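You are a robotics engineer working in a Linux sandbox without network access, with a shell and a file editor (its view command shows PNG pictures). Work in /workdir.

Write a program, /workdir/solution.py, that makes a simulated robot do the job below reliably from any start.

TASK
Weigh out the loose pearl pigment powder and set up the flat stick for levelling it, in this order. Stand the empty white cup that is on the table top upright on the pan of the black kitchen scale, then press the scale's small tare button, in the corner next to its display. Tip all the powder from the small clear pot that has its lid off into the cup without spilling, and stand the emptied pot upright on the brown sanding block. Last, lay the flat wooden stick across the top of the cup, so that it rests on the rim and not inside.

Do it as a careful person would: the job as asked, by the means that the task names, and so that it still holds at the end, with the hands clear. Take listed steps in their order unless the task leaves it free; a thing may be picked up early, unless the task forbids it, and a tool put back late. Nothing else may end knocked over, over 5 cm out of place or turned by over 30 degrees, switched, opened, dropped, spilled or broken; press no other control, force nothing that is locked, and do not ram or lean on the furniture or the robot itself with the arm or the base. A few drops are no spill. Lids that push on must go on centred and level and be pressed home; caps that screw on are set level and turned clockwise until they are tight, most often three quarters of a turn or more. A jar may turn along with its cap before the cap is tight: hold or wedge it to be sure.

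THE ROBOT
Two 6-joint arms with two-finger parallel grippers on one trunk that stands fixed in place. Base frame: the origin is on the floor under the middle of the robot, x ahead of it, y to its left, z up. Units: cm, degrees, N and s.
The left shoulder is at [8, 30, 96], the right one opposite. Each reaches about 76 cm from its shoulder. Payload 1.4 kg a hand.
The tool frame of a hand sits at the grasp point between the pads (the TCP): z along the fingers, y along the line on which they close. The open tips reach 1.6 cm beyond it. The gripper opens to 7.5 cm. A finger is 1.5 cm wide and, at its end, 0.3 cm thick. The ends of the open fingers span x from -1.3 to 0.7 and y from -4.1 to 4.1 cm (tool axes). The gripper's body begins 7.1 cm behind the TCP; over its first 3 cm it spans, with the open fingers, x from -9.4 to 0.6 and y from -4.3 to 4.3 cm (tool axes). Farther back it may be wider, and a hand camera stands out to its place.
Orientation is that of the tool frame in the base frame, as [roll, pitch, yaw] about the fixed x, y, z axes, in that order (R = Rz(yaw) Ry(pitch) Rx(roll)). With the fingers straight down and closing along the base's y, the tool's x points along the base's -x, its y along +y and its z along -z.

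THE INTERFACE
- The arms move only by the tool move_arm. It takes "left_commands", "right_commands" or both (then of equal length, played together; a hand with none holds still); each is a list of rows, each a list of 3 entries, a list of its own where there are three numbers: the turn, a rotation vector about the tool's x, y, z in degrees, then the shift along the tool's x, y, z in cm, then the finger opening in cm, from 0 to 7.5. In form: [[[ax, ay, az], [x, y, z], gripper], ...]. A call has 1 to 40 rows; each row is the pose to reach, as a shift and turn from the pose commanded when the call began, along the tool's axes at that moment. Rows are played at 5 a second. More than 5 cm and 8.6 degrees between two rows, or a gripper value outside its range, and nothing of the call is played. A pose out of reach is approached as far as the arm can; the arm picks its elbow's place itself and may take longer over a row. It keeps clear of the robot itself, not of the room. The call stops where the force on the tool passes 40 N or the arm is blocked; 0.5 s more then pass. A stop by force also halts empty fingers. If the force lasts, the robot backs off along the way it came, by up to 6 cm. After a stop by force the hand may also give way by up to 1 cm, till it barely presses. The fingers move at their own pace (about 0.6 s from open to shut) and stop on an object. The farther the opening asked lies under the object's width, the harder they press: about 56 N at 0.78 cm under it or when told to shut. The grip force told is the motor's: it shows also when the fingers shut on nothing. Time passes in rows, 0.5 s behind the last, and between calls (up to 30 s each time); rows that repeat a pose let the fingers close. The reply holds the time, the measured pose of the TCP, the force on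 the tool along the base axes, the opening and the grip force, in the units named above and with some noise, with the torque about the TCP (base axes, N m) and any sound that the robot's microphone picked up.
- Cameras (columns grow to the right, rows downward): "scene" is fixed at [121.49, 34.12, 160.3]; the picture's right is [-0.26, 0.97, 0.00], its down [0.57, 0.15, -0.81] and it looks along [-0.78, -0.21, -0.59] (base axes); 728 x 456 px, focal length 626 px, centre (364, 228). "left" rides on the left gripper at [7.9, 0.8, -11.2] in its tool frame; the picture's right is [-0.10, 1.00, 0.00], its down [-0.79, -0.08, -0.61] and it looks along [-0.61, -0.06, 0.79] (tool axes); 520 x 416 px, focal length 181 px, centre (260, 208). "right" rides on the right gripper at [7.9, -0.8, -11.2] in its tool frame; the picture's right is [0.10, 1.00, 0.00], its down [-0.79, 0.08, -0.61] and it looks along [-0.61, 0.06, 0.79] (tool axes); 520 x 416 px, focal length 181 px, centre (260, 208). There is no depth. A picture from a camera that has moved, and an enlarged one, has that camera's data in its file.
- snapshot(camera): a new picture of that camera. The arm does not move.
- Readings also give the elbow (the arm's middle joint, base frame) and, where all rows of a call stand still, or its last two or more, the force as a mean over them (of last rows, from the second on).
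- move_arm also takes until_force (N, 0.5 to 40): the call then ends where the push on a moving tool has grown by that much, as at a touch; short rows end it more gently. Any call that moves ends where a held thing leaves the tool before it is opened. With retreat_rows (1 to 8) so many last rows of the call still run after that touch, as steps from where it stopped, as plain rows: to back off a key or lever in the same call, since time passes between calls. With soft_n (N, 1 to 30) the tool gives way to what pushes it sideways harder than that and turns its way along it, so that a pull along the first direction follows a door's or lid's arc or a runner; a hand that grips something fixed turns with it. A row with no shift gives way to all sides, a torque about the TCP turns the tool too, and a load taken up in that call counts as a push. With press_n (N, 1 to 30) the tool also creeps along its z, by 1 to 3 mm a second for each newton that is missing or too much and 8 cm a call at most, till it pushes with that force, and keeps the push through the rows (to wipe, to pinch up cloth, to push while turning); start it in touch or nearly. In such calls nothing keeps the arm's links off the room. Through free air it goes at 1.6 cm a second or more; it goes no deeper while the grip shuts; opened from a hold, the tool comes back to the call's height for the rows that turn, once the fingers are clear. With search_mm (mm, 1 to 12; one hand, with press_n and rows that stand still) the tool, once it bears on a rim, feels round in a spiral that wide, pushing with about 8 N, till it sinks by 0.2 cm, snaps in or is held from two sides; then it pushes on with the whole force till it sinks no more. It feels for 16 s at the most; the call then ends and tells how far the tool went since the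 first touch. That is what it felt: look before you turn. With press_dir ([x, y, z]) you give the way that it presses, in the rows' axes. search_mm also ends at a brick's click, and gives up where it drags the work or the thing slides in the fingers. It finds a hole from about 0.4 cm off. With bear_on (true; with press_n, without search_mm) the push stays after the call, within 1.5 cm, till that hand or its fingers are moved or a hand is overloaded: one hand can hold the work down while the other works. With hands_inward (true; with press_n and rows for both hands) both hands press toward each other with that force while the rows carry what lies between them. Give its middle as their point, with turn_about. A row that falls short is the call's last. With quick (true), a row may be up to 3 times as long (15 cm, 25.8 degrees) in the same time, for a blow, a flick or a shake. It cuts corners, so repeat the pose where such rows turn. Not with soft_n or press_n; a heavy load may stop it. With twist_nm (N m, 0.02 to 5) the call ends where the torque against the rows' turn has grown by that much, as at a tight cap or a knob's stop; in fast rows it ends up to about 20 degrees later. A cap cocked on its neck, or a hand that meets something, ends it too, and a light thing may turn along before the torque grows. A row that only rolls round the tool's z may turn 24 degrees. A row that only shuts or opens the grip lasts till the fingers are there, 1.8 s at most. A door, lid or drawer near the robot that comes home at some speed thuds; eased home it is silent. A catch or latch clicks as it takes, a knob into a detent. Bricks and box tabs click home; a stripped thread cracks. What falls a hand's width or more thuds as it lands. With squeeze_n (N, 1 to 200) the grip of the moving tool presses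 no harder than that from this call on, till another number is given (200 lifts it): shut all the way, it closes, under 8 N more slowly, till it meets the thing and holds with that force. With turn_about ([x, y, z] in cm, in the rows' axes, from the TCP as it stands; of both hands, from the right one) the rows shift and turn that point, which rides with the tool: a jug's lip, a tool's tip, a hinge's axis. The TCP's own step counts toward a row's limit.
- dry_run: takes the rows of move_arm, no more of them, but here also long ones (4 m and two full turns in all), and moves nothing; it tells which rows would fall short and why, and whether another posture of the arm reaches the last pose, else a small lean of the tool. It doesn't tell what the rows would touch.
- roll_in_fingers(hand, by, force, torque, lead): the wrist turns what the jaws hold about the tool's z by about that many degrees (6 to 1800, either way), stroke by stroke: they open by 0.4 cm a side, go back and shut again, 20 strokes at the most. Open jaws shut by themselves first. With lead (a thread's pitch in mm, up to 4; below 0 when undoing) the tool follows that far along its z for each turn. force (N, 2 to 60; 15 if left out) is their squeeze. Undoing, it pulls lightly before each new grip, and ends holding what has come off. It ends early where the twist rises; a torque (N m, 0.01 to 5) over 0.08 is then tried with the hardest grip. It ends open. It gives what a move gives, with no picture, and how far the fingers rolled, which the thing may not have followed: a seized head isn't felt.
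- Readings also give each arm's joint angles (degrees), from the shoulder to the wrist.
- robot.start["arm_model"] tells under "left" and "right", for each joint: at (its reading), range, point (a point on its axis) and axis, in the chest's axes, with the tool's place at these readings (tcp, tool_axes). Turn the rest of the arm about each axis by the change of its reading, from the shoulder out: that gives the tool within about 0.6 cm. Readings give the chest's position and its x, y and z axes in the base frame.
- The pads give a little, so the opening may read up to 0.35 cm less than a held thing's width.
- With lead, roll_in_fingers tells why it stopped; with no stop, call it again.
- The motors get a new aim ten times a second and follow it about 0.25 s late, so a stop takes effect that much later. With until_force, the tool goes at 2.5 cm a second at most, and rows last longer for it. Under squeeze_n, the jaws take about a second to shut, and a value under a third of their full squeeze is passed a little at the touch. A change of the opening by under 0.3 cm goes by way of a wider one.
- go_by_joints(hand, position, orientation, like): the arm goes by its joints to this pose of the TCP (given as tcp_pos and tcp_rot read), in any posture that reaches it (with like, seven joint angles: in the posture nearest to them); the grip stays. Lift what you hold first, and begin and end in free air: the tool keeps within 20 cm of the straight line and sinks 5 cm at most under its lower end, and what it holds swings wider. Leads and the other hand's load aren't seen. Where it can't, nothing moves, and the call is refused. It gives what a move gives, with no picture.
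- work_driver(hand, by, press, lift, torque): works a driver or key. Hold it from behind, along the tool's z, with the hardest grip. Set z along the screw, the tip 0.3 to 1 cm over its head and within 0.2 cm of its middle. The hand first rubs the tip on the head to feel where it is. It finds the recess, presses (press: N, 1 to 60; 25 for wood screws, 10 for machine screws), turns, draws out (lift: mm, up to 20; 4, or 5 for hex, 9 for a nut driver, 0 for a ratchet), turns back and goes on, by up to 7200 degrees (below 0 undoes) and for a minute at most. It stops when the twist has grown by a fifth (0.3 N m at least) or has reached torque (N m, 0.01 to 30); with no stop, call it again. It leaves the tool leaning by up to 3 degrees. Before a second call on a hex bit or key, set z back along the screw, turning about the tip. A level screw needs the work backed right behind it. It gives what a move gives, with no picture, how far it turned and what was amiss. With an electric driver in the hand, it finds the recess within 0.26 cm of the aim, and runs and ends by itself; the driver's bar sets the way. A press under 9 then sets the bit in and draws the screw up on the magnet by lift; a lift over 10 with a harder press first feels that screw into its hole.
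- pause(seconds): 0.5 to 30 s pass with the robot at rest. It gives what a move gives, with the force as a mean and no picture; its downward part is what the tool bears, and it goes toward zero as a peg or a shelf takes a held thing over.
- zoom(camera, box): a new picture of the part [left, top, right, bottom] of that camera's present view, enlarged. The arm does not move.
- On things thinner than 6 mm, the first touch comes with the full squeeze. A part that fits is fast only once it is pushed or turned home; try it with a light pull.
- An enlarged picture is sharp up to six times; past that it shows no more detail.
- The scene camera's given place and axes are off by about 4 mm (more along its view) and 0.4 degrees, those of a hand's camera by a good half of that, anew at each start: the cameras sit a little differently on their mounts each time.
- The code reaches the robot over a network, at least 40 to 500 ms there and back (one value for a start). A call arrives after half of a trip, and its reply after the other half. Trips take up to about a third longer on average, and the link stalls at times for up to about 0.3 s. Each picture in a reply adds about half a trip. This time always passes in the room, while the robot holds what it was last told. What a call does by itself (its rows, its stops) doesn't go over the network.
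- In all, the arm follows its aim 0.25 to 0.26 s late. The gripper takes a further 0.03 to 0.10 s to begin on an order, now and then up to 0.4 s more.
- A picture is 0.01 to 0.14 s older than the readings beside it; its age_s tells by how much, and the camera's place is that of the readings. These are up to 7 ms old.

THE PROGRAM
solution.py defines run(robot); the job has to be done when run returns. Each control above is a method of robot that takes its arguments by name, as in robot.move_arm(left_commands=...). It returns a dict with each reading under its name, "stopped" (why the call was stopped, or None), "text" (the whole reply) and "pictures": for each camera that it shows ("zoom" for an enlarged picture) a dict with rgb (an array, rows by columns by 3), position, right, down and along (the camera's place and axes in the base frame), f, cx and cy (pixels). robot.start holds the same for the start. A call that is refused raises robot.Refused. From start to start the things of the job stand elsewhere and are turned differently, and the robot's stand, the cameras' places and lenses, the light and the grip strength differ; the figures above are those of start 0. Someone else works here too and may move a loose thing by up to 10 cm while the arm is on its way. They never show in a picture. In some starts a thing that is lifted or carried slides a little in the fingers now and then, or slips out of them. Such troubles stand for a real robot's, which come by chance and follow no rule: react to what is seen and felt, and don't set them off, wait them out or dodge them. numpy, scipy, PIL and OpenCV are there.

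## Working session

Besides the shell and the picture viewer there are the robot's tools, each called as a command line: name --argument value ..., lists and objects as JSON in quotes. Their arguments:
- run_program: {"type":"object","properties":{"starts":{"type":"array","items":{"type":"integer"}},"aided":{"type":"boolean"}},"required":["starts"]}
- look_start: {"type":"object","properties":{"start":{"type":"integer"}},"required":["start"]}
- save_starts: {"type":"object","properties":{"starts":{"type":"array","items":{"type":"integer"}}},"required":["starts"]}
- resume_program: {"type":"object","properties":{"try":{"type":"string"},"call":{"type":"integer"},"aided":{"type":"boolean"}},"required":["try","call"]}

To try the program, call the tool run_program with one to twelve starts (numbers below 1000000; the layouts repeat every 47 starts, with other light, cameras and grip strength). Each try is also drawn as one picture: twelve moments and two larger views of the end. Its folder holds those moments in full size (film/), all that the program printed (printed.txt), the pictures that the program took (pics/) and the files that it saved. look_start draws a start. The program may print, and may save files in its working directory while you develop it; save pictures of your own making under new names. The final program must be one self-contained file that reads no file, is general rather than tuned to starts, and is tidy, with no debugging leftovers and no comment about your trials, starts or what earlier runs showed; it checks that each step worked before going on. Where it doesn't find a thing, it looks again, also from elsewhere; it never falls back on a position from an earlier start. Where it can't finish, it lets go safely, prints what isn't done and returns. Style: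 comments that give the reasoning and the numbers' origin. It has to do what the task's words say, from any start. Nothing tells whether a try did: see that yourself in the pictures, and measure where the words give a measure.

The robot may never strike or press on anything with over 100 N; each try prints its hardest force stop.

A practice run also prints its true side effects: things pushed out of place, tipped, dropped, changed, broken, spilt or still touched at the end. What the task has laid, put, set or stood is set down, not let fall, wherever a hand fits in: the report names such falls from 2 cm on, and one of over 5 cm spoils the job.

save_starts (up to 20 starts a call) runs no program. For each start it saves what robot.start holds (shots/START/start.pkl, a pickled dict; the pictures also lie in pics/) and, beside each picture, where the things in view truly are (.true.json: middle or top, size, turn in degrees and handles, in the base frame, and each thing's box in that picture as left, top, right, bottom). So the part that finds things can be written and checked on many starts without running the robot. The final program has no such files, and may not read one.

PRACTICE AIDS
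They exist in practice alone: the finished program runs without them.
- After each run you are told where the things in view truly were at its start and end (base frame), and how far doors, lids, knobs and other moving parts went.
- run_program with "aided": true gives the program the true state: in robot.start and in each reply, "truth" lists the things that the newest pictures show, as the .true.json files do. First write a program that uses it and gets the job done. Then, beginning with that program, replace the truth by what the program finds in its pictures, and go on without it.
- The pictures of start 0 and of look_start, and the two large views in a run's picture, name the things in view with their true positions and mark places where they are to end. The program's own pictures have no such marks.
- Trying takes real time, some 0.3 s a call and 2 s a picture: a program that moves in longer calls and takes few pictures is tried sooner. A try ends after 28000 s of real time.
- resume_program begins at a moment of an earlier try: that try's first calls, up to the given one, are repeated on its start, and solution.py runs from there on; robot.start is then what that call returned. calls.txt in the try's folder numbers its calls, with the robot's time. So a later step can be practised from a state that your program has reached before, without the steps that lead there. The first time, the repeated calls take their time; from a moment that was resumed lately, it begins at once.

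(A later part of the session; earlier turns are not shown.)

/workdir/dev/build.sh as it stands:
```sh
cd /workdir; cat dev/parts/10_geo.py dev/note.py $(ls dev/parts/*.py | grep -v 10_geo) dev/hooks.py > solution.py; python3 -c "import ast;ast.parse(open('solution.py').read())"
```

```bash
            clear, sagged = (clearance(apply(poses @ np.linalg.inv(hold), thing.solid(1.5)), 0, things)
                             for poses in (way, shifted(over, -2.2 * UP)))
            wanted = np.minimum(1.3, 0.4 * cdist(way[:, :3, 3], [a[:3, 3], b[:3, 3]]).min(1))
            cost += rise / 2 + 20 * (wanted - clear).clip(0).max() + 3 * max(0, 1.3 - sagged.min())
            plans.append((cost if clear.min() > -0.2 else np.inf, np.concatenate([line(a, tops[0]), over])))
    return min(plans, key=lambda plan: plan[0])


def plan_put(arm, thing, grip, way, spot, things):
    """(Cost, carry, tool poses from the release back) to stand a held thing on a spot, turned as suits the arm."""
    turns = np.arange(-180, 180, 10)
    goals = pose(about(2, thing.yaw + turns), spot)
    puts = goals[:, None] @ way
    costs = cost_of(arm, puts, grip.opening, things) + abs(turns) / 90
    plans = [(np.inf, None, None)]
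    for k in np.argsort(costs)[:min(4, np.isfinite(costs).sum())]:
        cost, carry = plan_carry(arm, thing, grip, way[0], goals[k], things)
        plans.append((costs[k] + cost, carry, puts[k]))
    return min(plans, key=lambda plan: plan[0])


def plan_take(arms, thing, uses, things, then):
    """(Arm, the thing as turned for the grip, grip, way) for the first of these uses that works.

    `then` gives the cost of what is to follow. The nearer arm and a hand that points away from it are preferred.
    """
    frames = thing.frame @ pose(about(2, np.arange(-180, 180, 10 if thing.kind in ROUND else 180)))
    plans = []
    for grip in map(Grip, uses):
        picks = frames[:, None, None] @ grip.ways
        for arm in arms:
            reach = thing.foot - arm.base
            costs = cost_of(arm, picks, grip.opening, things) + grip.cost + np.linalg.norm(reach) / 15
            costs += abs(wrap(bearing(picks[..., 0, :3, 2]) - bearing(reach))) / 90
            for j, way in enumerate(grip.ways):
                i = costs[:, j].argmin()
                if np.isfinite(costs[i, j]):
                    turned = Thing(thing.kind, frames[i])
                    plans.append((costs[i, j] + then(arm, turned, grip, way), arm, turned, grip, way))
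        if any(np.isfinite(plan[0]) for plan in plans):
            break
    return cheapest(plans, "no arm can both take the %s and bring it where it is to go" % thing.kind)


def plan_press(arms, button, things):
    """(Arm, tool poses from the touch upward) that set the shut fingertips steeply on the button."""
    plans = []
    for arm in arms:
        aside, pitch = grid(np.arange(-90, 91, 10), np.arange(0, 46, 5)).T
        axes = pointing(bearing(button - arm.base) + aside, pitch)
        touches = pose(axes, button - axes @ (0.2, 0, 1.6))
        ways = shifted(touches[:, None], np.outer([0, 1, 2.5, 4], UP))
        cost = cost_of(arm, ways, 0.0, things, want=1.7, need=1.0) + abs(pitch - 10) / 10 + abs(aside) / 60
        plans.append((cost.min(), arm, ways[cost.argmin()]))
    return cheapest(plans, "no arm can reach the tare button")
E
cat > dev/parts/42_pour.py <<'E'


def tipped(cup, tilt, side, yaw, height):
    """(Poses of the pot tilted towards `side`, the lowest points of its lip), these `height` over the cup's rim."""
    mouth, tall = 2.45, SIZES["pot"][2]
    axes = about(2, yaw) @ turn(tilt[..., None] * heading(side + 90))
    lip = (axes @ (mouth * heading(side) + tall * UP)[..., None])[..., 0]
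    # Powder leaves with some way on it, so the lip is 0.7 cm short of the cup's middle while it flows; upside
    # down, the whole mouth is centred. Until the pot lies level, its foot too has to be over the rim.
    short = np.interp(tilt, [110, 180], [0.7, mouth])
    height = np.maximum(height, 1.8 + tall * np.cos(np.radians(tilt)))
    spout = cup.top + height[..., None] * UP - short[..., None] * heading(yaw + side)
    return pose(axes, spout - lip), spout


def pour_costs(arm, hold, cup, things, cells):
    """For each (tilt, side, yaw) of the pot: (the cost, the lip's best height), low but with the hand clear."""
    cost, heights = np.full(len(cells), np.inf), np.zeros(len(cells))
    for height in (2.0, 3.0, 4.0, 5.0, 6.5):
        todo = np.flatnonzero(cost > 0.25 * height)
        pots, spouts = tipped(cup, *cells[todo].T, height)
        ease = arm.ease(pots @ hold)
        todo, pots, spouts, ease = (a[ease > 0.3] for a in (todo, pots, spouts, ease))
        if not len(todo):
            continue
        points, radii = arm.balls(pots @ hold, 5.4)
        clear = clearance(points, radii, things)
        # From a tilt of 70 degrees on powder may fall, and no part of the hand may be under the lip.
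        offset = points - spouts[:, None]
        stream = np.hypot(np.hypot(offset[..., 0], offset[..., 1]), 3 * offset[..., 2].clip(0)) - radii
        stream = np.where(cells[todo, 0] >= 70, stream.min(1), np.inf)
        here = 0.25 * height + np.clip(1 - ease, 0, 1) + sum(2 * np.clip(2 - a, 0, 2) ** 2 for a in (clear, stream))
        better = (here < cost[todo]) & (clear >= 1) & (stream >= 1)
        cost[todo[better]], heights[todo[better]] = here[better], height
    return cost, heights


def plan_pour(arm, hold, cup, things):
    """(Cost, tool poses 10 degrees apart) from upright beside the cup to as near upside down as the arm can.

    The pot may tilt to any side and turn about the upright meanwhile; the smoothest chain of poses is taken.
    """
    tilts = np.arange(0, 171, 10.0)
    cells = grid(tilts, np.arange(-75, 76, 7.5), np.arange(-120, 121, 10.0) + bearing(cup.foot - arm.base))
    cost, heights = pour_costs(arm, hold, cup, things, cells)
    poses = tipped(cup, *cells.T, heights)[0] @ hold
    joints = arm.inverse(poses)[0].reshape(len(tilts), -1, 6)
    cost, poses = cost.reshape(len(tilts), -1), poses.reshape(len(tilts), -1, 4, 4)
    turns = cells[:cost.shape[1], 1:]
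    jump = cdist(turns, turns, "chebyshev") > 20
    totals, came = [cost[0]], []
    for k in range(1, len(tilts)):
        options = np.where(jump, np.inf, totals[-1][:, None] + cdist(joints[k - 1], joints[k], "sqeuclidean") / 400)
        totals.append(cost[k] + options.min(0))
        came.append(options.argmin(0))
    worth = [total.min() - 0.7 * tilt for total, tilt in zip(totals, tilts)]  # tilt outweighs all but a near miss
    last = int(np.argmin(worth))
    if tilts[last] < 130 or np.isinf(worth[last]):  # the wall must slope by 40 degrees for powder to slide off
        return np.inf, None
    chain = [totals[last].argmin()]
    for options in came[:last][::-1]:
        chain.append(options[chain[-1]])
    return worth[last], poses[np.arange(last + 1), chain[::-1]]
E
cat > dev/parts/90_job.py <<'E'


# ----------------------------------------------------------------------------------------------------- the job

USES = {"cup": ["cup"], "pot": ["pot", "pot on its side", "pot by its rim"], "stick": ["stick"]}
PARK = np.array([75.0, -25, 95, 70, 90, 0])  # folded and swung outward: off the bench and out of the scene's way
# Hand poses over the bench as (swing, distance, yaw, roll). Those for the calibration differ in every joint, so
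# that the joints' errors can be told apart; those for a search look behind the things from three sides.
CALIBRATING = [(0, 36, 0, 0), (-12, 44, -30, -70), (-10, 60, 0, -85), (-8, 38, -35, 20), (10, 38, 35, -20),
               (12, 44, 30, 70), (0, 60, 0, 85)]
SEARCHING = [(0, 36, 0, 0), (0, 58, 0, 0), (25, 48, 0, 0)]


def regripped(way, hold):
    """The same way back from another hold on the thing."""
    return shifted(hold, (way - way[0])[:, :3, 3])


def slid(old, new):
    """Whether a hold has changed by more than a thing settles, or seems to, as the fingers shut on it."""
    change = np.linalg.inv(old[0]) @ new[0]
    return np.linalg.norm(change[:3, 3]) > 1.2 or np.linalg.norm(turn_of(change)) > 15


def cup_on_pan(cup, scale, within=3.0):
    """Its foot, 2.9 cm in radius, is wholly on the pan and clear of the display up to 5 cm off the middle."""
    return np.linalg.norm(cup.foot - scale.at(PAN)) < within


def upside_down_over(pot, cup):
    return pot.frame[2, 2] < np.cos(np.radians(125)) and np.linalg.norm((pot.top - cup.top)[:2]) < 2.5


def pot_on(pot, stand):
    """Upright, with its middle well inside the stand's edges. The block is hardly wider than the pot."""
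    room = (stand.size[0] - 3, stand.size[1] - 1.9, 0.5)
    return not pot.lies and (abs((pot.foot - stand.top) @ stand.frame[:3, :3]) < room).all()


def stick_on_rim(stick, cup):
    """Level at the rim's height and so near the middle that both ends stand well out over the rim."""
    return (abs((cup.top - stick.foot) @ stick.frame[:3, :3]) < (2.5, 1.5, 0.5)).all()


class Job:
    def __init__(self, robot):
        self.arms = [Arm(robot, side) for side in ("left", "right")]
        self.eyes = Eyes(robot, self.arms)
        self.things, self.others = self.eyes.things, self.eyes.others
        # What is held, by which arm and how: `way` as last seen, `first_way` as gripped; `home` is where it stood.
        self.name = self.arm = self.grip = self.way = self.first_way = self.home = None
        self.faint = set()  # things that are known to be in place although they show poorly from close by
        self.tipped = self.emptied = False

    # Moving the empty hands. One arm works at a time and the other is parked, so they cannot meet.

    def parked(self, arm):
        return PARK * [arm.out * arm.axes[0, 2], 1, 1, 1, 1, 1]

    def move(self, arm, goal):
        arm.rise = 0.0
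        if not play({arm: route(arm, goal, self.others())}):
            raise Trouble("the %s arm was stopped on its way" % arm.side)

    def park(self, arms):
        for arm in arms:
            if abs(arm.q - self.parked(arm)).max() > 10:
                self.move(arm, arm.true_pose(self.parked(arm)))

    def travel(self, arm, goal):
        self.park([other for other in self.arms if other is not arm])
        self.move(arm, goal)

    def wake(self):
        """Before anything is known: lift the hands well over the bench's edge, fold the arms, swing them out."""
        play({arm: arm.readings_for(line(arm.now, shifted(arm.now, max(0.0, BENCH + 11 - arm.now[2, 3]) * UP), 2.5))
              for arm in self.arms})
        folded = {arm: np.r_[arm.q[0], PARK[1:]] for arm in self.arms}
        play({arm: thinned(arm, np.r_[np.linspace(arm.q, q, 30), np.linspace(q, self.parked(arm), 30)])
              for arm, q in folded.items()})

    # Looking.

    def overhead(self, arm, places):
        """Hand pictures from 23 cm over the bench, twice the height of the tins, looking down as far as it can."""
        middle = 0.8 * bearing(self.things["scale"].foot - arm.base) if "scale" in self.things else -20 * arm.out
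        views = []
        for swing, distance, yaw, roll in places:
            goals = [arm.polar(middle + swing, distance, BENCH + 23, pitch, yaw, roll) for pitch in range(10, 90, 5)]
            for goal in [goal for goal in goals if arm.ease(goal) > 1.2][:1]:
                self.travel(arm, goal)
                views.append(self.eyes.hand_view(arm))
        return views

    def prepare(self):
        """Find the things, calibrate both arms, and place the things anew with the corrected camera."""
        self.wake()
        whole = self.eyes.whole()
        self.eyes.chart(whole)
        names = "tin 1", "tin 2", "cup", "scale", "stick", "block", "lid", "pot"  # what hides or carries comes first
        for name in names:
            self.eyes.seek(name, [whole])
        self.eyes.chart(whole)  # once more, now without the things
        for arm in self.arms:
            self.overhead(arm, CALIBRATING)
            if self.eyes.cal.count(arm) < 3:
                raise Trouble("the %s hand's pictures cannot be matched to the bench" % arm.side)
        self.park(self.arms)
        whole.frame = whole.given @ self.eyes.cal.scene
        for name, thing in list(self.things.items()):
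            self.eyes.seek(name, [whole], thing.foot, 3)
        for name in names:
            if name not in self.things and name != "lid":
                if name.startswith("tin"):
                    self.hunt(name)
                else:
                    self.find(name)

    def hunt(self, name):
        """Search the whole bench with the scene camera, then with both hands' cameras as well; True if found."""
        views = [self.eyes.whole()]
        if self.eyes.seek(name, views, least=SURE, fallen=True):
            return True
        for arm in self.arms:
            views += self.overhead(arm, np.multiply(SEARCHING, (arm.out, 1, 1, 1)))
        self.park(self.arms)
        return self.eyes.seek(name, views, least=SURE / 3, fallen=True)  # a chance fit does not hold in all views

    def find(self, name):
        """With the arms out of the way, look where the thing was, and then everywhere."""
        self.park(self.arms)
        if name in self.things and self.eyes.look(name, self.eyes.views(self.things[name].top)):
            return
        if not self.hunt(name):
            raise Trouble("the %s is nowhere to be seen" % name)

    def see(self, name, arm=None):
        if not self.eyes.look(name, self.eyes.views(self.things[name].top, arm, learn=False)):
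            self.find(name)
        return self.things[name]

    def still_there(self, name, views):
        """True: a thing is so near its old place that the plan holds; False: it is elsewhere; None: missing."""
        old = self.things[name]
        if self.eyes.look(name, views) is False and name not in self.faint:
            return None
        return bool(self.things[name].shift_from(old) < 1.5)

    def find_missing(self, name):
        """If a thing that did not show from close by has not moved, only the close view was poor."""
        old = self.things[name]
        self.find(name)
        if self.things[name].shift_from(old) < 1:
            self.faint.add(name)

    # Taking, carrying and setting down.

    def take(self, name, uses, then):
        """Pick a thing up. It is looked at from the stand-off, and again with the fingers round it."""
        for _ in range(7):
            arm, self.things[name], grip, way = plan_take(self.arms, self.things[name], uses, self.others(name), then)
            if abs(arm.gap - grip.opening) > 0.3:
                arm.fingers(grip.opening, 2)
            self.travel(arm, self.things[name].frame @ way[-1])
            there = self.still_there(name, self.eyes.views(self.things[name].top, arm))
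            if there:
                arm.go(*(self.things[name].frame @ way[:0:-1]))
                arm.go(self.things[name].frame @ way[0], step=0.5, within=0.2)
                there = self.still_there(name, self.eyes.views(self.things[name].top, arm, learn=False))
                if there and arm.settle(self.things[name].frame @ way[0], 0.35) and self.lift(arm, name, grip, way):
                    self.faint.discard(name)
                    return
                self.withdraw(arm, grip, way)
                self.see(name, arm)
            elif there is None:
                self.find_missing(name)
        raise Trouble("the %s could not be picked up" % name)

    def lift(self, arm, name, grip, way):
        """Shut the fingers and lift by 2 cm; True if the thing came along as it was gripped, else set it back."""
        thing = self.things[name]
        arm.fingers(0, 5, grip.squeeze, 3)
        note("gap", arm.gap)
        if not grip.holds(arm.gap):
            return False
        self.arm, self.name, self.grip = arm, name, grip
        self.home = np.r_[thing.foot[:2], level_under(thing, self.others(name))] if thing.lies else thing.foot
        self.way = self.first_way = regripped(way, np.linalg.inv(thing.frame) @ arm.now)
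        self.carry(line(arm.now, shifted(arm.now, 2 * UP), 0.6))
        views = self.eyes.views(thing.top, arm, learn=False)
        in_hand = self.feel(views)
        stayed = likeness(thing.kind, thing.frame[None], views)[0][0] > max(ENOUGH[thing.kind], in_hand)
        note("left behind", stayed)
        if not stayed and not slid(self.first_way, self.way):
            return True
        self.name, self.things[name] = None, thing
        arm.go(thing.frame @ (way if stayed else self.way)[0], step=0.6)
        return False

    def feel(self, views):
        """Update the pose of the held thing and the hold on it; returns how well it shows."""
        expected = Thing(self.name, self.arm.now @ np.linalg.inv(self.way[0]), -1)
        thing = self.eyes.in_hand(self.name, expected.frame, self.arm.now, views) or expected
        self.things[self.name] = thing
        self.way = regripped(self.way, np.linalg.inv(thing.frame) @ self.arm.now)
        return thing.score

    def carry(self, poses):
        done = self.arm.follow(poses)
        self.things[self.name] = Thing(self.name, self.arm.now @ np.linalg.inv(self.way[0]))
        if "left the tool" in self.arm.reply["text"] or not self.grip.holds(self.arm.gap):
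            raise Lost()
        if not done:
            raise Hindered()

    def arrived(self, target):
        """Look at the goal of a carry and at the held thing; True if the goal is where it was thought to be."""
        views = self.eyes.views((self.things[target].top + self.things[self.name].top) / 2, self.arm, radius=18)
        there = target == self.name or self.still_there(target, views)
        if there is None:
            raise Hindered(target)
        self.feel(views)
        return there

    def withdraw(self, arm, grip, way):
        """Open gently and go back the way the hand came to a thing."""
        if arm.grip != grip.opening:
            arm.fingers(grip.opening, 2, steps=4)
        arm.go(*(arm.now @ np.linalg.inv(way[0]) @ way[1:]), step=0.8)

    def plan_release(self, spot):
        """(Carry, tool poses from the release back, the thing as it will stand).

        If it has swivelled so that the hand cannot set it down level, it is set down at the slant that the hand
        had when it took it, if need be from a little higher, but always from under 2 cm.
        """
        unswivelled = regripped(self.first_way, pose(self.first_way[0, :3, :3], self.way[0, :3, 3]))
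        for way, rise in ((self.way, 0), (unswivelled, 0), (unswivelled, 0.7), (unswivelled, 1.4)):
            thing = Thing(self.name, self.arm.now @ np.linalg.inv(way[0]))
            _, carry, release = plan_put(self.arm, thing, self.grip, way, spot + rise * UP, self.others(self.name))
            if carry is not None:
                note("release", way is unswivelled, rise)
                return carry, release, Thing(self.name, pose((release[0] @ np.linalg.inv(way[0]))[:3, :3], spot))
        raise Hindered()

    def put(self, spot, target):
        """Stand the held thing on `spot()`, a place that moves with the thing named `target`."""
        arm, name = self.arm, self.name
        for _ in range(4):
            self.carry(self.plan_release(spot())[0])
            if self.arrived(target):
                break
        else:
            raise Hindered()
        carry, release, thing = self.plan_release(spot())
        # Aim 2 mm high: to let a thing down by that much is gentler than to press it on its stand.
        goal, above = (shifted(release[0], height * UP) for height in (0.2, 1.4))
        if np.linalg.norm(turn_of(np.linalg.inv(goal) @ arm.now)) > 15:
            self.carry(carry)
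        self.carry(line(arm.now, above))
        arm.settle(above, 0.4)
        arm.go(goal, step=0.35, within=0.3)
        self.name, self.things[name] = None, thing
        self.withdraw(arm, self.grip, release)

    def put_back(self):
        try:
            self.put(lambda: self.home, self.name)
        except Hindered:
            raise Trouble("the %s cannot be put back" % self.name)

    def recover(self):
        """After a thing has slipped out: open, draw back and find it again."""
        name, self.name = self.name, None
        note("LOST", name, self.arm.reply["stopped"], self.arm.gap)
        self.withdraw(self.arm, self.grip, self.way)
        del self.things[name]
        self.find(name)
        if self.things[name].lies and not self.emptied:
            raise Trouble("the pot slipped out of the fingers and fell over with the powder in it")

    def attempt(self, step, complaint):
        """Repeat a step that takes a thing and stands it down, until it reports that it has worked."""
        for _ in range(5):
            try:
                try:
                    if step():
                        return
                except Hindered as missing:
                    note("HINDERED", missing.args)
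                    self.put_back()
                    for name in missing.args:
                        self.find_missing(name)
            except Lost:
                self.recover()
        raise Trouble(complaint)

    def bring(self, name, target, point, done):
        """Move a thing to a point of another one, until a look at it shows `done(thing, target)`."""
        def spot():
            return self.things[target].at(point)

        def then(arm, thing, grip, way):
            return plan_put(arm, thing, grip, way, spot(), self.others(name))[0]

        def step():
            if target == "block" and self.things[name].lies:
                self.raise_pot()
            self.take(name, USES[name], then)
            self.put(spot, target)
            return done(self.see(name, self.arm), self.things[target])

        self.attempt(step, "the %s does not stay on the %s" % (name, target))

    def raise_pot(self):
        """Stand a pot that is down on the bench on a free tin, where a level hand has room for its camera."""
        tins = [name for name, thing in self.things.items()
                if thing.kind == "tin" and thing.distance(self.things["stick"].foot) > 2]
        if not tins:
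            raise Trouble("there is nothing high to stand the pot on")
        self.bring("pot", tins[0], SIZES["tin"][2] * UP, pot_on)

    # The steps.

    def place_cup(self):
        self.bring("cup", "scale", PAN, lambda cup, scale: cup_on_pan(cup, scale, 2.0))

    def restore_cup(self):
        """Stand the cup on the pan again if it or the scale has been moved; True if that was needed."""
        cup = self.things["cup"]
        if cup_on_pan(cup, self.things["scale"]) or cup_on_pan(cup, self.see("scale")):
            return False
        self.place_cup()
        return True

    def tare(self):
        """Press until the button clicks. It travels 2 mm; the rest of the depth makes the soft arm bear on it."""
        for depth in (0.6, 0.8, 1.0, 1.2, 1.2):
            self.restore_cup()
            button = self.things["scale"].at(BUTTON)
            arm, way = plan_press(self.arms, button, self.others("scale"))
            if arm.grip:
                arm.fingers(0, 4, 10)
            self.travel(arm, way[-1])
            views = self.eyes.views(self.things["scale"].top, arm)
            there = {name: self.still_there(name, views) for name in ("scale", "cup")}
            for name in there:
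                if there[name] is None:
                    self.find_missing(name)
            if not all(there.values()):
                continue
            way = shifted(way, self.things["scale"].at(BUTTON) - button)
            arm.go(way[1], step=0.8, within=0.2)
            arm.go(shifted(way[0], -depth * UP), step=0.3)
            heard = arm.reply["text"]
            note("pressed", (arm.now - way[0])[:3, 3], "click" in heard)
            arm.go(way[-1])
            if "click" in heard + arm.reply["text"]:
                return
        raise Trouble("the tare button gave no click")

    def plan_tipping(self, arm, pot, grip, way):
        """(Cost, carry to the cup, poses of the pour)."""
        cost, poses = plan_pour(arm, way[0], self.things["cup"], self.others("pot"))
        if poses is None:
            return cost, None, None
        beside_cup = shifted(poses[0] @ np.linalg.inv(way[0]), -1.8 * UP)  # a carry ends 1.8 cm or more over its goal
        more, carry = plan_carry(arm, pot, grip, way[0], beside_cup, self.others("pot"))
        return cost + more, carry, poses

    def ready_to_tip(self):
        """(Carry, poses of the pour) for the pot as it is held now. A changed hold is renewed, not poured with."""
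        _, carry, poses = self.plan_tipping(self.arm, self.things["pot"], self.grip, self.way)
        if carry is None or slid(self.first_way, self.way) or not cup_on_pan(self.things["cup"], self.things["scale"]):
            raise Hindered()
        return carry, poses

    def tip(self):
        """Take the pot, turn it upside down over the cup and stand it back; True if it is empty."""
        if self.restore_cup() and not self.tipped:
            self.tare()
        if self.things["pot"].foot[2] < BENCH + 8:
            self.raise_pot()
        self.take("pot", ["pour"], lambda *plan: self.plan_tipping(*plan)[0])
        for _ in range(4):
            self.carry(self.ready_to_tip()[0])
            if self.arrived("cup"):
                break
        else:
            raise Hindered()
        poses = self.ready_to_tip()[1]
        self.tipped = True
        # From 70 degrees on at a third of the pace, so that the powder trickles; then rock out what clings.
        slowly = [blend(a, b, 3) for a, b in zip(poses[7:], poses[8:])]
        self.carry(np.concatenate([line(self.arm.now, poses[0]), poses[1:8]] + slowly))
        self.carry(poses[[-2, -3, -2, -1, -1] * 2])
        self.emptied, before = upside_down_over(self.things["pot"], self.things["cup"]), self.way
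        note("tipped", len(poses) * 10 - 10, (self.arm.now - poses[-1])[:3, 3], self.emptied)
        self.carry(poses[::-1])
        # The pot was where the readings put it only if it still sits in the fingers as it did.
        self.arrived("pot")
        self.emptied = self.emptied and not slid(before, self.way)
        self.put_back()
        self.see("pot", self.arm)
        return self.emptied

    def pour(self):
        self.attempt(lambda: self.emptied or self.tip(), "the pot could not be emptied")

    def place_pot(self):
        self.bring("pot", "block", SIZES["block"][2] * UP, pot_on)

    def place_stick(self):
        self.restore_cup()
        self.bring("stick", "cup", SIZES["cup"][2] * UP, stick_on_rim)

    def finish(self):
        """With the hands clear, look at everything once more and put right what has not held."""
        for _ in range(3):
            self.park(self.arms)
            scale, cup, block, pot, stick = (self.see(name) for name in ("scale", "cup", "block", "pot", "stick"))
            if not pot_on(pot, block):
                self.place_pot()
            elif not stick_on_rim(stick, cup):
                self.place_stick()
            elif cup_on_pan(cup, scale, 4.0):
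                return
        raise Trouble("the things do not stay as they were set")

    def give_up(self):
        """Set down whatever is held, where it came from or else right below, and clear the hands."""
        try:
            if self.name:
                self.put_back()
        except Trouble:
            thing = self.things[self.name]
            height = apply(thing.frame, thing.solid())[:, 2].min() - level_under(thing, self.others(self.name))
            self.arm.go(shifted(self.arm.now, (0.2 - height) * UP), step=0.5)
            self.withdraw(self.arm, self.grip, self.way)
        except Lost:
            self.withdraw(self.arm, self.grip, self.way)
        self.park(self.arms)


def run(robot):
    job = Job(robot)
    steps = [("finding the things", job.prepare),
             ("standing the cup on the scale", job.place_cup),
             ("pressing tare", job.tare),
             ("tipping the powder into the cup", job.pour),
             ("standing the pot on the block", job.place_pot),
             ("laying the stick across the cup", job.place_stick),
             ("the last check", job.finish)]
    for k, (_, step) in enumerate(steps):
        try:
            step()
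        except (Trouble, robot.Refused) as reason:
            print("Stopped: %s. Not done: %s." % (reason, ", ".join(what for what, _ in steps[k:])))
            note(traceback.format_exc())
            try:
                job.give_up()
            except (Trouble, robot.Refused) as reason:
                print("The hands could not be cleared: %s." % reason)
            return
    print("Done: the powder is in the tared cup, the pot is on the block and the stick lies across the rim.")
E
cat > dev/final.sh <<'E'
cd /workdir; cat dev/parts/*.py | grep -v '^ *note(' > solution.py; python3 -c "import ast;ast.parse(open('solution.py').read())"; wc -l solution.py; awk 'length>120{print FILENAME": "FNR": "length}' solution.py; python3 -m pyflakes solution.py 2>/dev/null
E
sh dev/final.sh
python3 - <<'E'
p='/workdir/dev/mock.py'; s=open(p).read()
s=s.replace("    if lying: return []\n    return [Thing","    if lying: return None\n    return next(iter([Thing").replace("for o in others)]\ndef refine","for o in others)]),None)\ndef refine")
open(p,'w').write(s)
E
for s in 5 8 34; do python3 dev/mock.py $s | tail -1; done; python3 dev/mock.py 5 slippot 12 | tail -3;  python3 dev/mock.py 5 movecup "(3,7,0)" | tail -1; python3 dev/mock.py 7 moveblock "(3,-7,0)" | tail -1
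```

```text
1724 solution.pyTraceback (most recent call last):
  File "/workdir/dev/mock.py", line 59, in <module>
    R=Robot(); run(R); print(s,event,'t %.0f calls %d pics %d least %.1f'%(R.t,R.calls,R.pics,R.low),cup_on_pan(W['cup'],W['scale']),pot_on(W['pot'],W['block']),stick_on_rim(W['stick'],W['cup']))
               ~~~^^^
  File "90_job.py", line 456, in run
  File "90_job.py", line 102, in prepare
  File "/workdir/dev/parts/37_eyes.py", line 64, in seek
    found = [search(kind, centre, radius, views, self.others(name), self.cal.map.front, lying)
             ~~~~~~^^^^^^^^^^^^^^^^^^^^^^^^^^^^^^^^^^^^^^^^^^^^^^^^^^^^^^^^^^^^^^^^^^^^^^^^^^^
  File "/workdir/dev/mock.py", line 50, in search
    return next(iter([Thing(kind,t.frame,.5) for n,t in W.items() if t.kind==kind and np.linalg.norm((t.foot-centre)[:2])<radius and not any(o.kind==kind and np.linalg.norm(o.foot-t.foot)<2 for o in others)]),None)
                                                                                                      ~~~~~~^~~~~~~
ValueError: operands could not be broadcast together with shapes (3,) (2,) 
Traceback (most recent call last):
  File "/workdir/dev/mock.py", line 59, in <module>
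    R=Robot(); run(R); print(s,event,'t %.0f calls %d pics %d least %.1f'%(R.t,R.calls,R.pics,R.low),cup_on_pan(W['cup'],W['scale']),pot_on(W['pot'],W['block']),stick_on_rim(W['stick'],W['cup']))
               ~~~^^^
  File "90_job.py", line 456, in run
  File "90_job.py", line 102, in prepare
  File "/workdir/dev/parts/37_eyes.py", line 64, in seek
    found = [search(kind, centre, radius, views, self.others(name), self.cal.map.front, lying)
             ~~~~~~^^^^^^^^^^^^^^^^^^^^^^^^^^^^^^^^^^^^^^^^^^^^^^^^^^^^^^^^^^^^^^^^^^^^^^^^^^^
  File "/workdir/dev/mock.py", line 50, in search
    return next(iter([Thing(kind,t.frame,.5) for n,t in W.items() if t.kind==kind and np.linalg.norm((t.foot-centre)[:2])<radius and not any(o.kind==kind and np.linalg.norm(o.foot-t.foot)<2 for o in others)]),None)
                                                                                                      ~~~~~~^~~~~~~
ValueError: operands could not be broadcast together with shapes (3,) (2,) 
Traceback (most recent call last):
  File "/workdir/dev/mock.py", line 59, in <module>
    R=Robot(); run(R); print(s,event,'t %.0f calls %d pics %d least %.1f'%(R.t,R.calls,R.pics,R.low),cup_on_pan(W['cup'],W['scale']),pot_on(W['pot'],W['block']),stick_on_rim(W['stick'],W['cup']))
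               ~~~^^^
  File "90_job.py", line 456, in run
  File "90_job.py", line 102, in prepare
  File "/workdir/dev/parts/37_eyes.py", line 64, in seek
    found = [search(kind, centre, radius, views, self.others(name), self.cal.map.front, lying)
             ~~~~~~^^^^^^^^^^^^^^^^^^^^^^^^^^^^^^^^^^^^^^^^^^^^^^^^^^^^^^^^^^^^^^^^^^^^^^^^^^^
  File "/workdir/dev/mock.py", line 50, in search
    return next(iter([Thing(kind,t.frame,.5) for n,t in W.items() if t.kind==kind and np.linalg.norm((t.foot-centre)[:2])<radius and not any(o.kind==kind and np.linalg.norm(o.foot-t.foot)<2 for o in others)]),None)
                                                                                                      ~~~~~~^~~~~~~
ValueError: operands could not be broadcast together with shapes (3,) (2,) 
Traceback (most recent call last):
  File "/workdir/dev/mock.py", line 59, in <module>
    R=Robot(); run(R); print(s,event,'t %.0f calls %d pics %d least %.1f'%(R.t,R.calls,R.pics,R.low),cup_on_pan(W['cup'],W['scale']),pot_on(W['pot'],W['block']),stick_on_rim(W['stick'],W['cup']))
               ~~~^^^
  File "90_job.py", line 456, in run
  File "90_job.py", line 102, in prepare
  File "/workdir/dev/parts/37_eyes.py", line 64, in seek
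    found = [search(kind, centre, radius, views, self.others(name), self.cal.map.front, lying)
             ~~~~~~^^^^^^^^^^^^^^^^^^^^^^^^^^^^^^^^^^^^^^^^^^^^^^^^^^^^^^^^^^^^^^^^^^^^^^^^^^^
  File "/workdir/dev/mock.py", line 50, in search
    return next(iter([Thing(kind,t.frame,.5) for n,t in W.items() if t.kind==kind and np.linalg.norm((t.foot-centre)[:2])<radius and not any(o.kind==kind and np.linalg.norm(o.foot-t.foot)<2 for o in others)]),None)
                                                                                                      ~~~~~~^~~~~~~
ValueError: operands could not be broadcast together with shapes (3,) (2,) 
Traceback (most recent call last):
  File "/workdir/dev/mock.py", line 59, in <module>
    R=Robot(); run(R); print(s,event,'t %.0f calls %d pics %d least %.1f'%(R.t,R.calls,R.pics,R.low),cup_on_pan(W['cup'],W['scale']),pot_on(W['pot'],W['block']),stick_on_rim(W['stick'],W['cup']))
               ~~~^^^
  File "90_job.py", line 456, in run
  File "90_job.py", line 102, in prepare
  File "/workdir/dev/parts/37_eyes.py", line 64, in seek
    found = [search(kind, centre, radius, views, self.others(name), self.cal.map.front, lying)
             ~~~~~~^^^^^^^^^^^^^^^^^^^^^^^^^^^^^^^^^^^^^^^^^^^^^^^^^^^^^^^^^^^^^^^^^^^^^^^^^^^
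  File "/workdir/dev/mock.py", line 50, in search
    return next(iter([Thing(kind,t.frame,.5) for n,t in W.items() if t.kind==kind and np.linalg.norm((t.foot-centre)[:2])<radius and not any(o.kind==kind and np.linalg.norm(o.foot-t.foot)<2 for o in others)]),None)
                                                                                                      ~~~~~~^~~~~~~
ValueError: operands could not be broadcast together with shapes (3,) (2,) 
Traceback (most recent call last):
  File "/workdir/dev/mock.py", line 59, in <module>
    R=Robot(); run(R); print(s,event,'t %.0f calls %d pics %d least %.1f'%(R.t,R.calls,R.pics,R.low),cup_on_pan(W['cup'],W['scale']),pot_on(W['pot'],W['block']),stick_on_rim(W['stick'],W['cup']))
               ~~~^^^
  File "90_job.py", line 456, in run
  File "90_job.py", line 102, in prepare
  File "/workdir/dev/parts/37_eyes.py", line 64, in seek
    found = [search(kind, centre, radius, views, self.others(name), self.cal.map.front, lying)
             ~~~~~~^^^^^^^^^^^^^^^^^^^^^^^^^^^^^^^^^^^^^^^^^^^^^^^^^^^^^^^^^^^^^^^^^^^^^^^^^^^
  File "/workdir/dev/mock.py", line 50, in search
    return next(iter([Thing(kind,t.frame,.5) for n,t in W.items() if t.kind==kind and np.linalg.norm((t.foot-centre)[:2])<radius and not any(o.kind==kind and np.linalg.norm(o.foot-t.foot)<2 for o in others)]),None)
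                                                                                                      ~~~~~~^~~~~~~
ValueError: operands could not be broadcast together with shapes (3,) (2,) 
```

```bash
cd /workdir && sed -i 's/np.linalg.norm((t.foot-centre)\[:2\])/np.linalg.norm(t.foot[:2]-centre[:2])/' dev/mock.py && for s in 5 8 34; do python3 dev/mock.py $s 2>&1| tail -1; done; python3 dev/mock.py 5 slippot 12 2>&1| tail -1|cut -c1-200;  python3 dev/mock.py 5 movecup "(3,7,0)" 2>&1| tail -1|cut -c1-200; python3 dev/mock.py 7 moveblock "(3,-7,0)" 2>&1| tail -1|cut -c1-200; python3 dev/mock.py 7 slipstick 15 2>&1| tail -1|cut -c1-200; sed -n 1,200p dev/hooks.py | grep -n "seek\|look" | head
```

```text
5  t 334 calls 110 pics 69 least 0.5 True True True
8  t 334 calls 123 pics 69 least -0.2 True True True
34  t 367 calls 117 pics 69 least 0.7 True True True
5 slippot t 180 calls 51 pics 40 least 0.5 True False False
5 movecup t 351 calls 120 pics 71 least 0.4 True True True
7 moveblock t 323 calls 100 pics 71 least 0.7 True True True
7 slipstick t 312 calls 97 pics 64 least 0.3 True True False
26:    seek, in_hand, look = Eyes.seek, Eyes.in_hand, Eyes.look
30:        if what == "seek" and count[0] <= 16 and name != "pot": return count[0]
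33:        open("look%03d.pkl" % count[0], "wb").write(zlib.compress(pickle.dumps((what, name, V, args, {n: (x.kind, x.frame) for n, x in self.things.items()}, spy.truth)), 1))
38:    def seek2(self, name, views, *a, **k):
39:        r = seek(self, name, views, *a, **k)
40:        note("     #%d call %d t=%.0f err" % (dump(self, "seek", name, views, a), self.robot.n, self.robot.clock), err(self, name, self.things.get(name)))
42:    def look2(self, name, views):
44:        r = look(self, name, views)
45:        note("     #%d call %d t=%.0f %s err" % (dump(self, "seek", name, views, (old[:3, 3], 12, old)), self.robot.n, self.robot.clock, r), err(self, name, self.things.get(name)))
47:    Eyes.look = look2
```

```bash
cd /workdir && sh dev/build.sh && grep -c FORCE solution.py
```

```text
0
```

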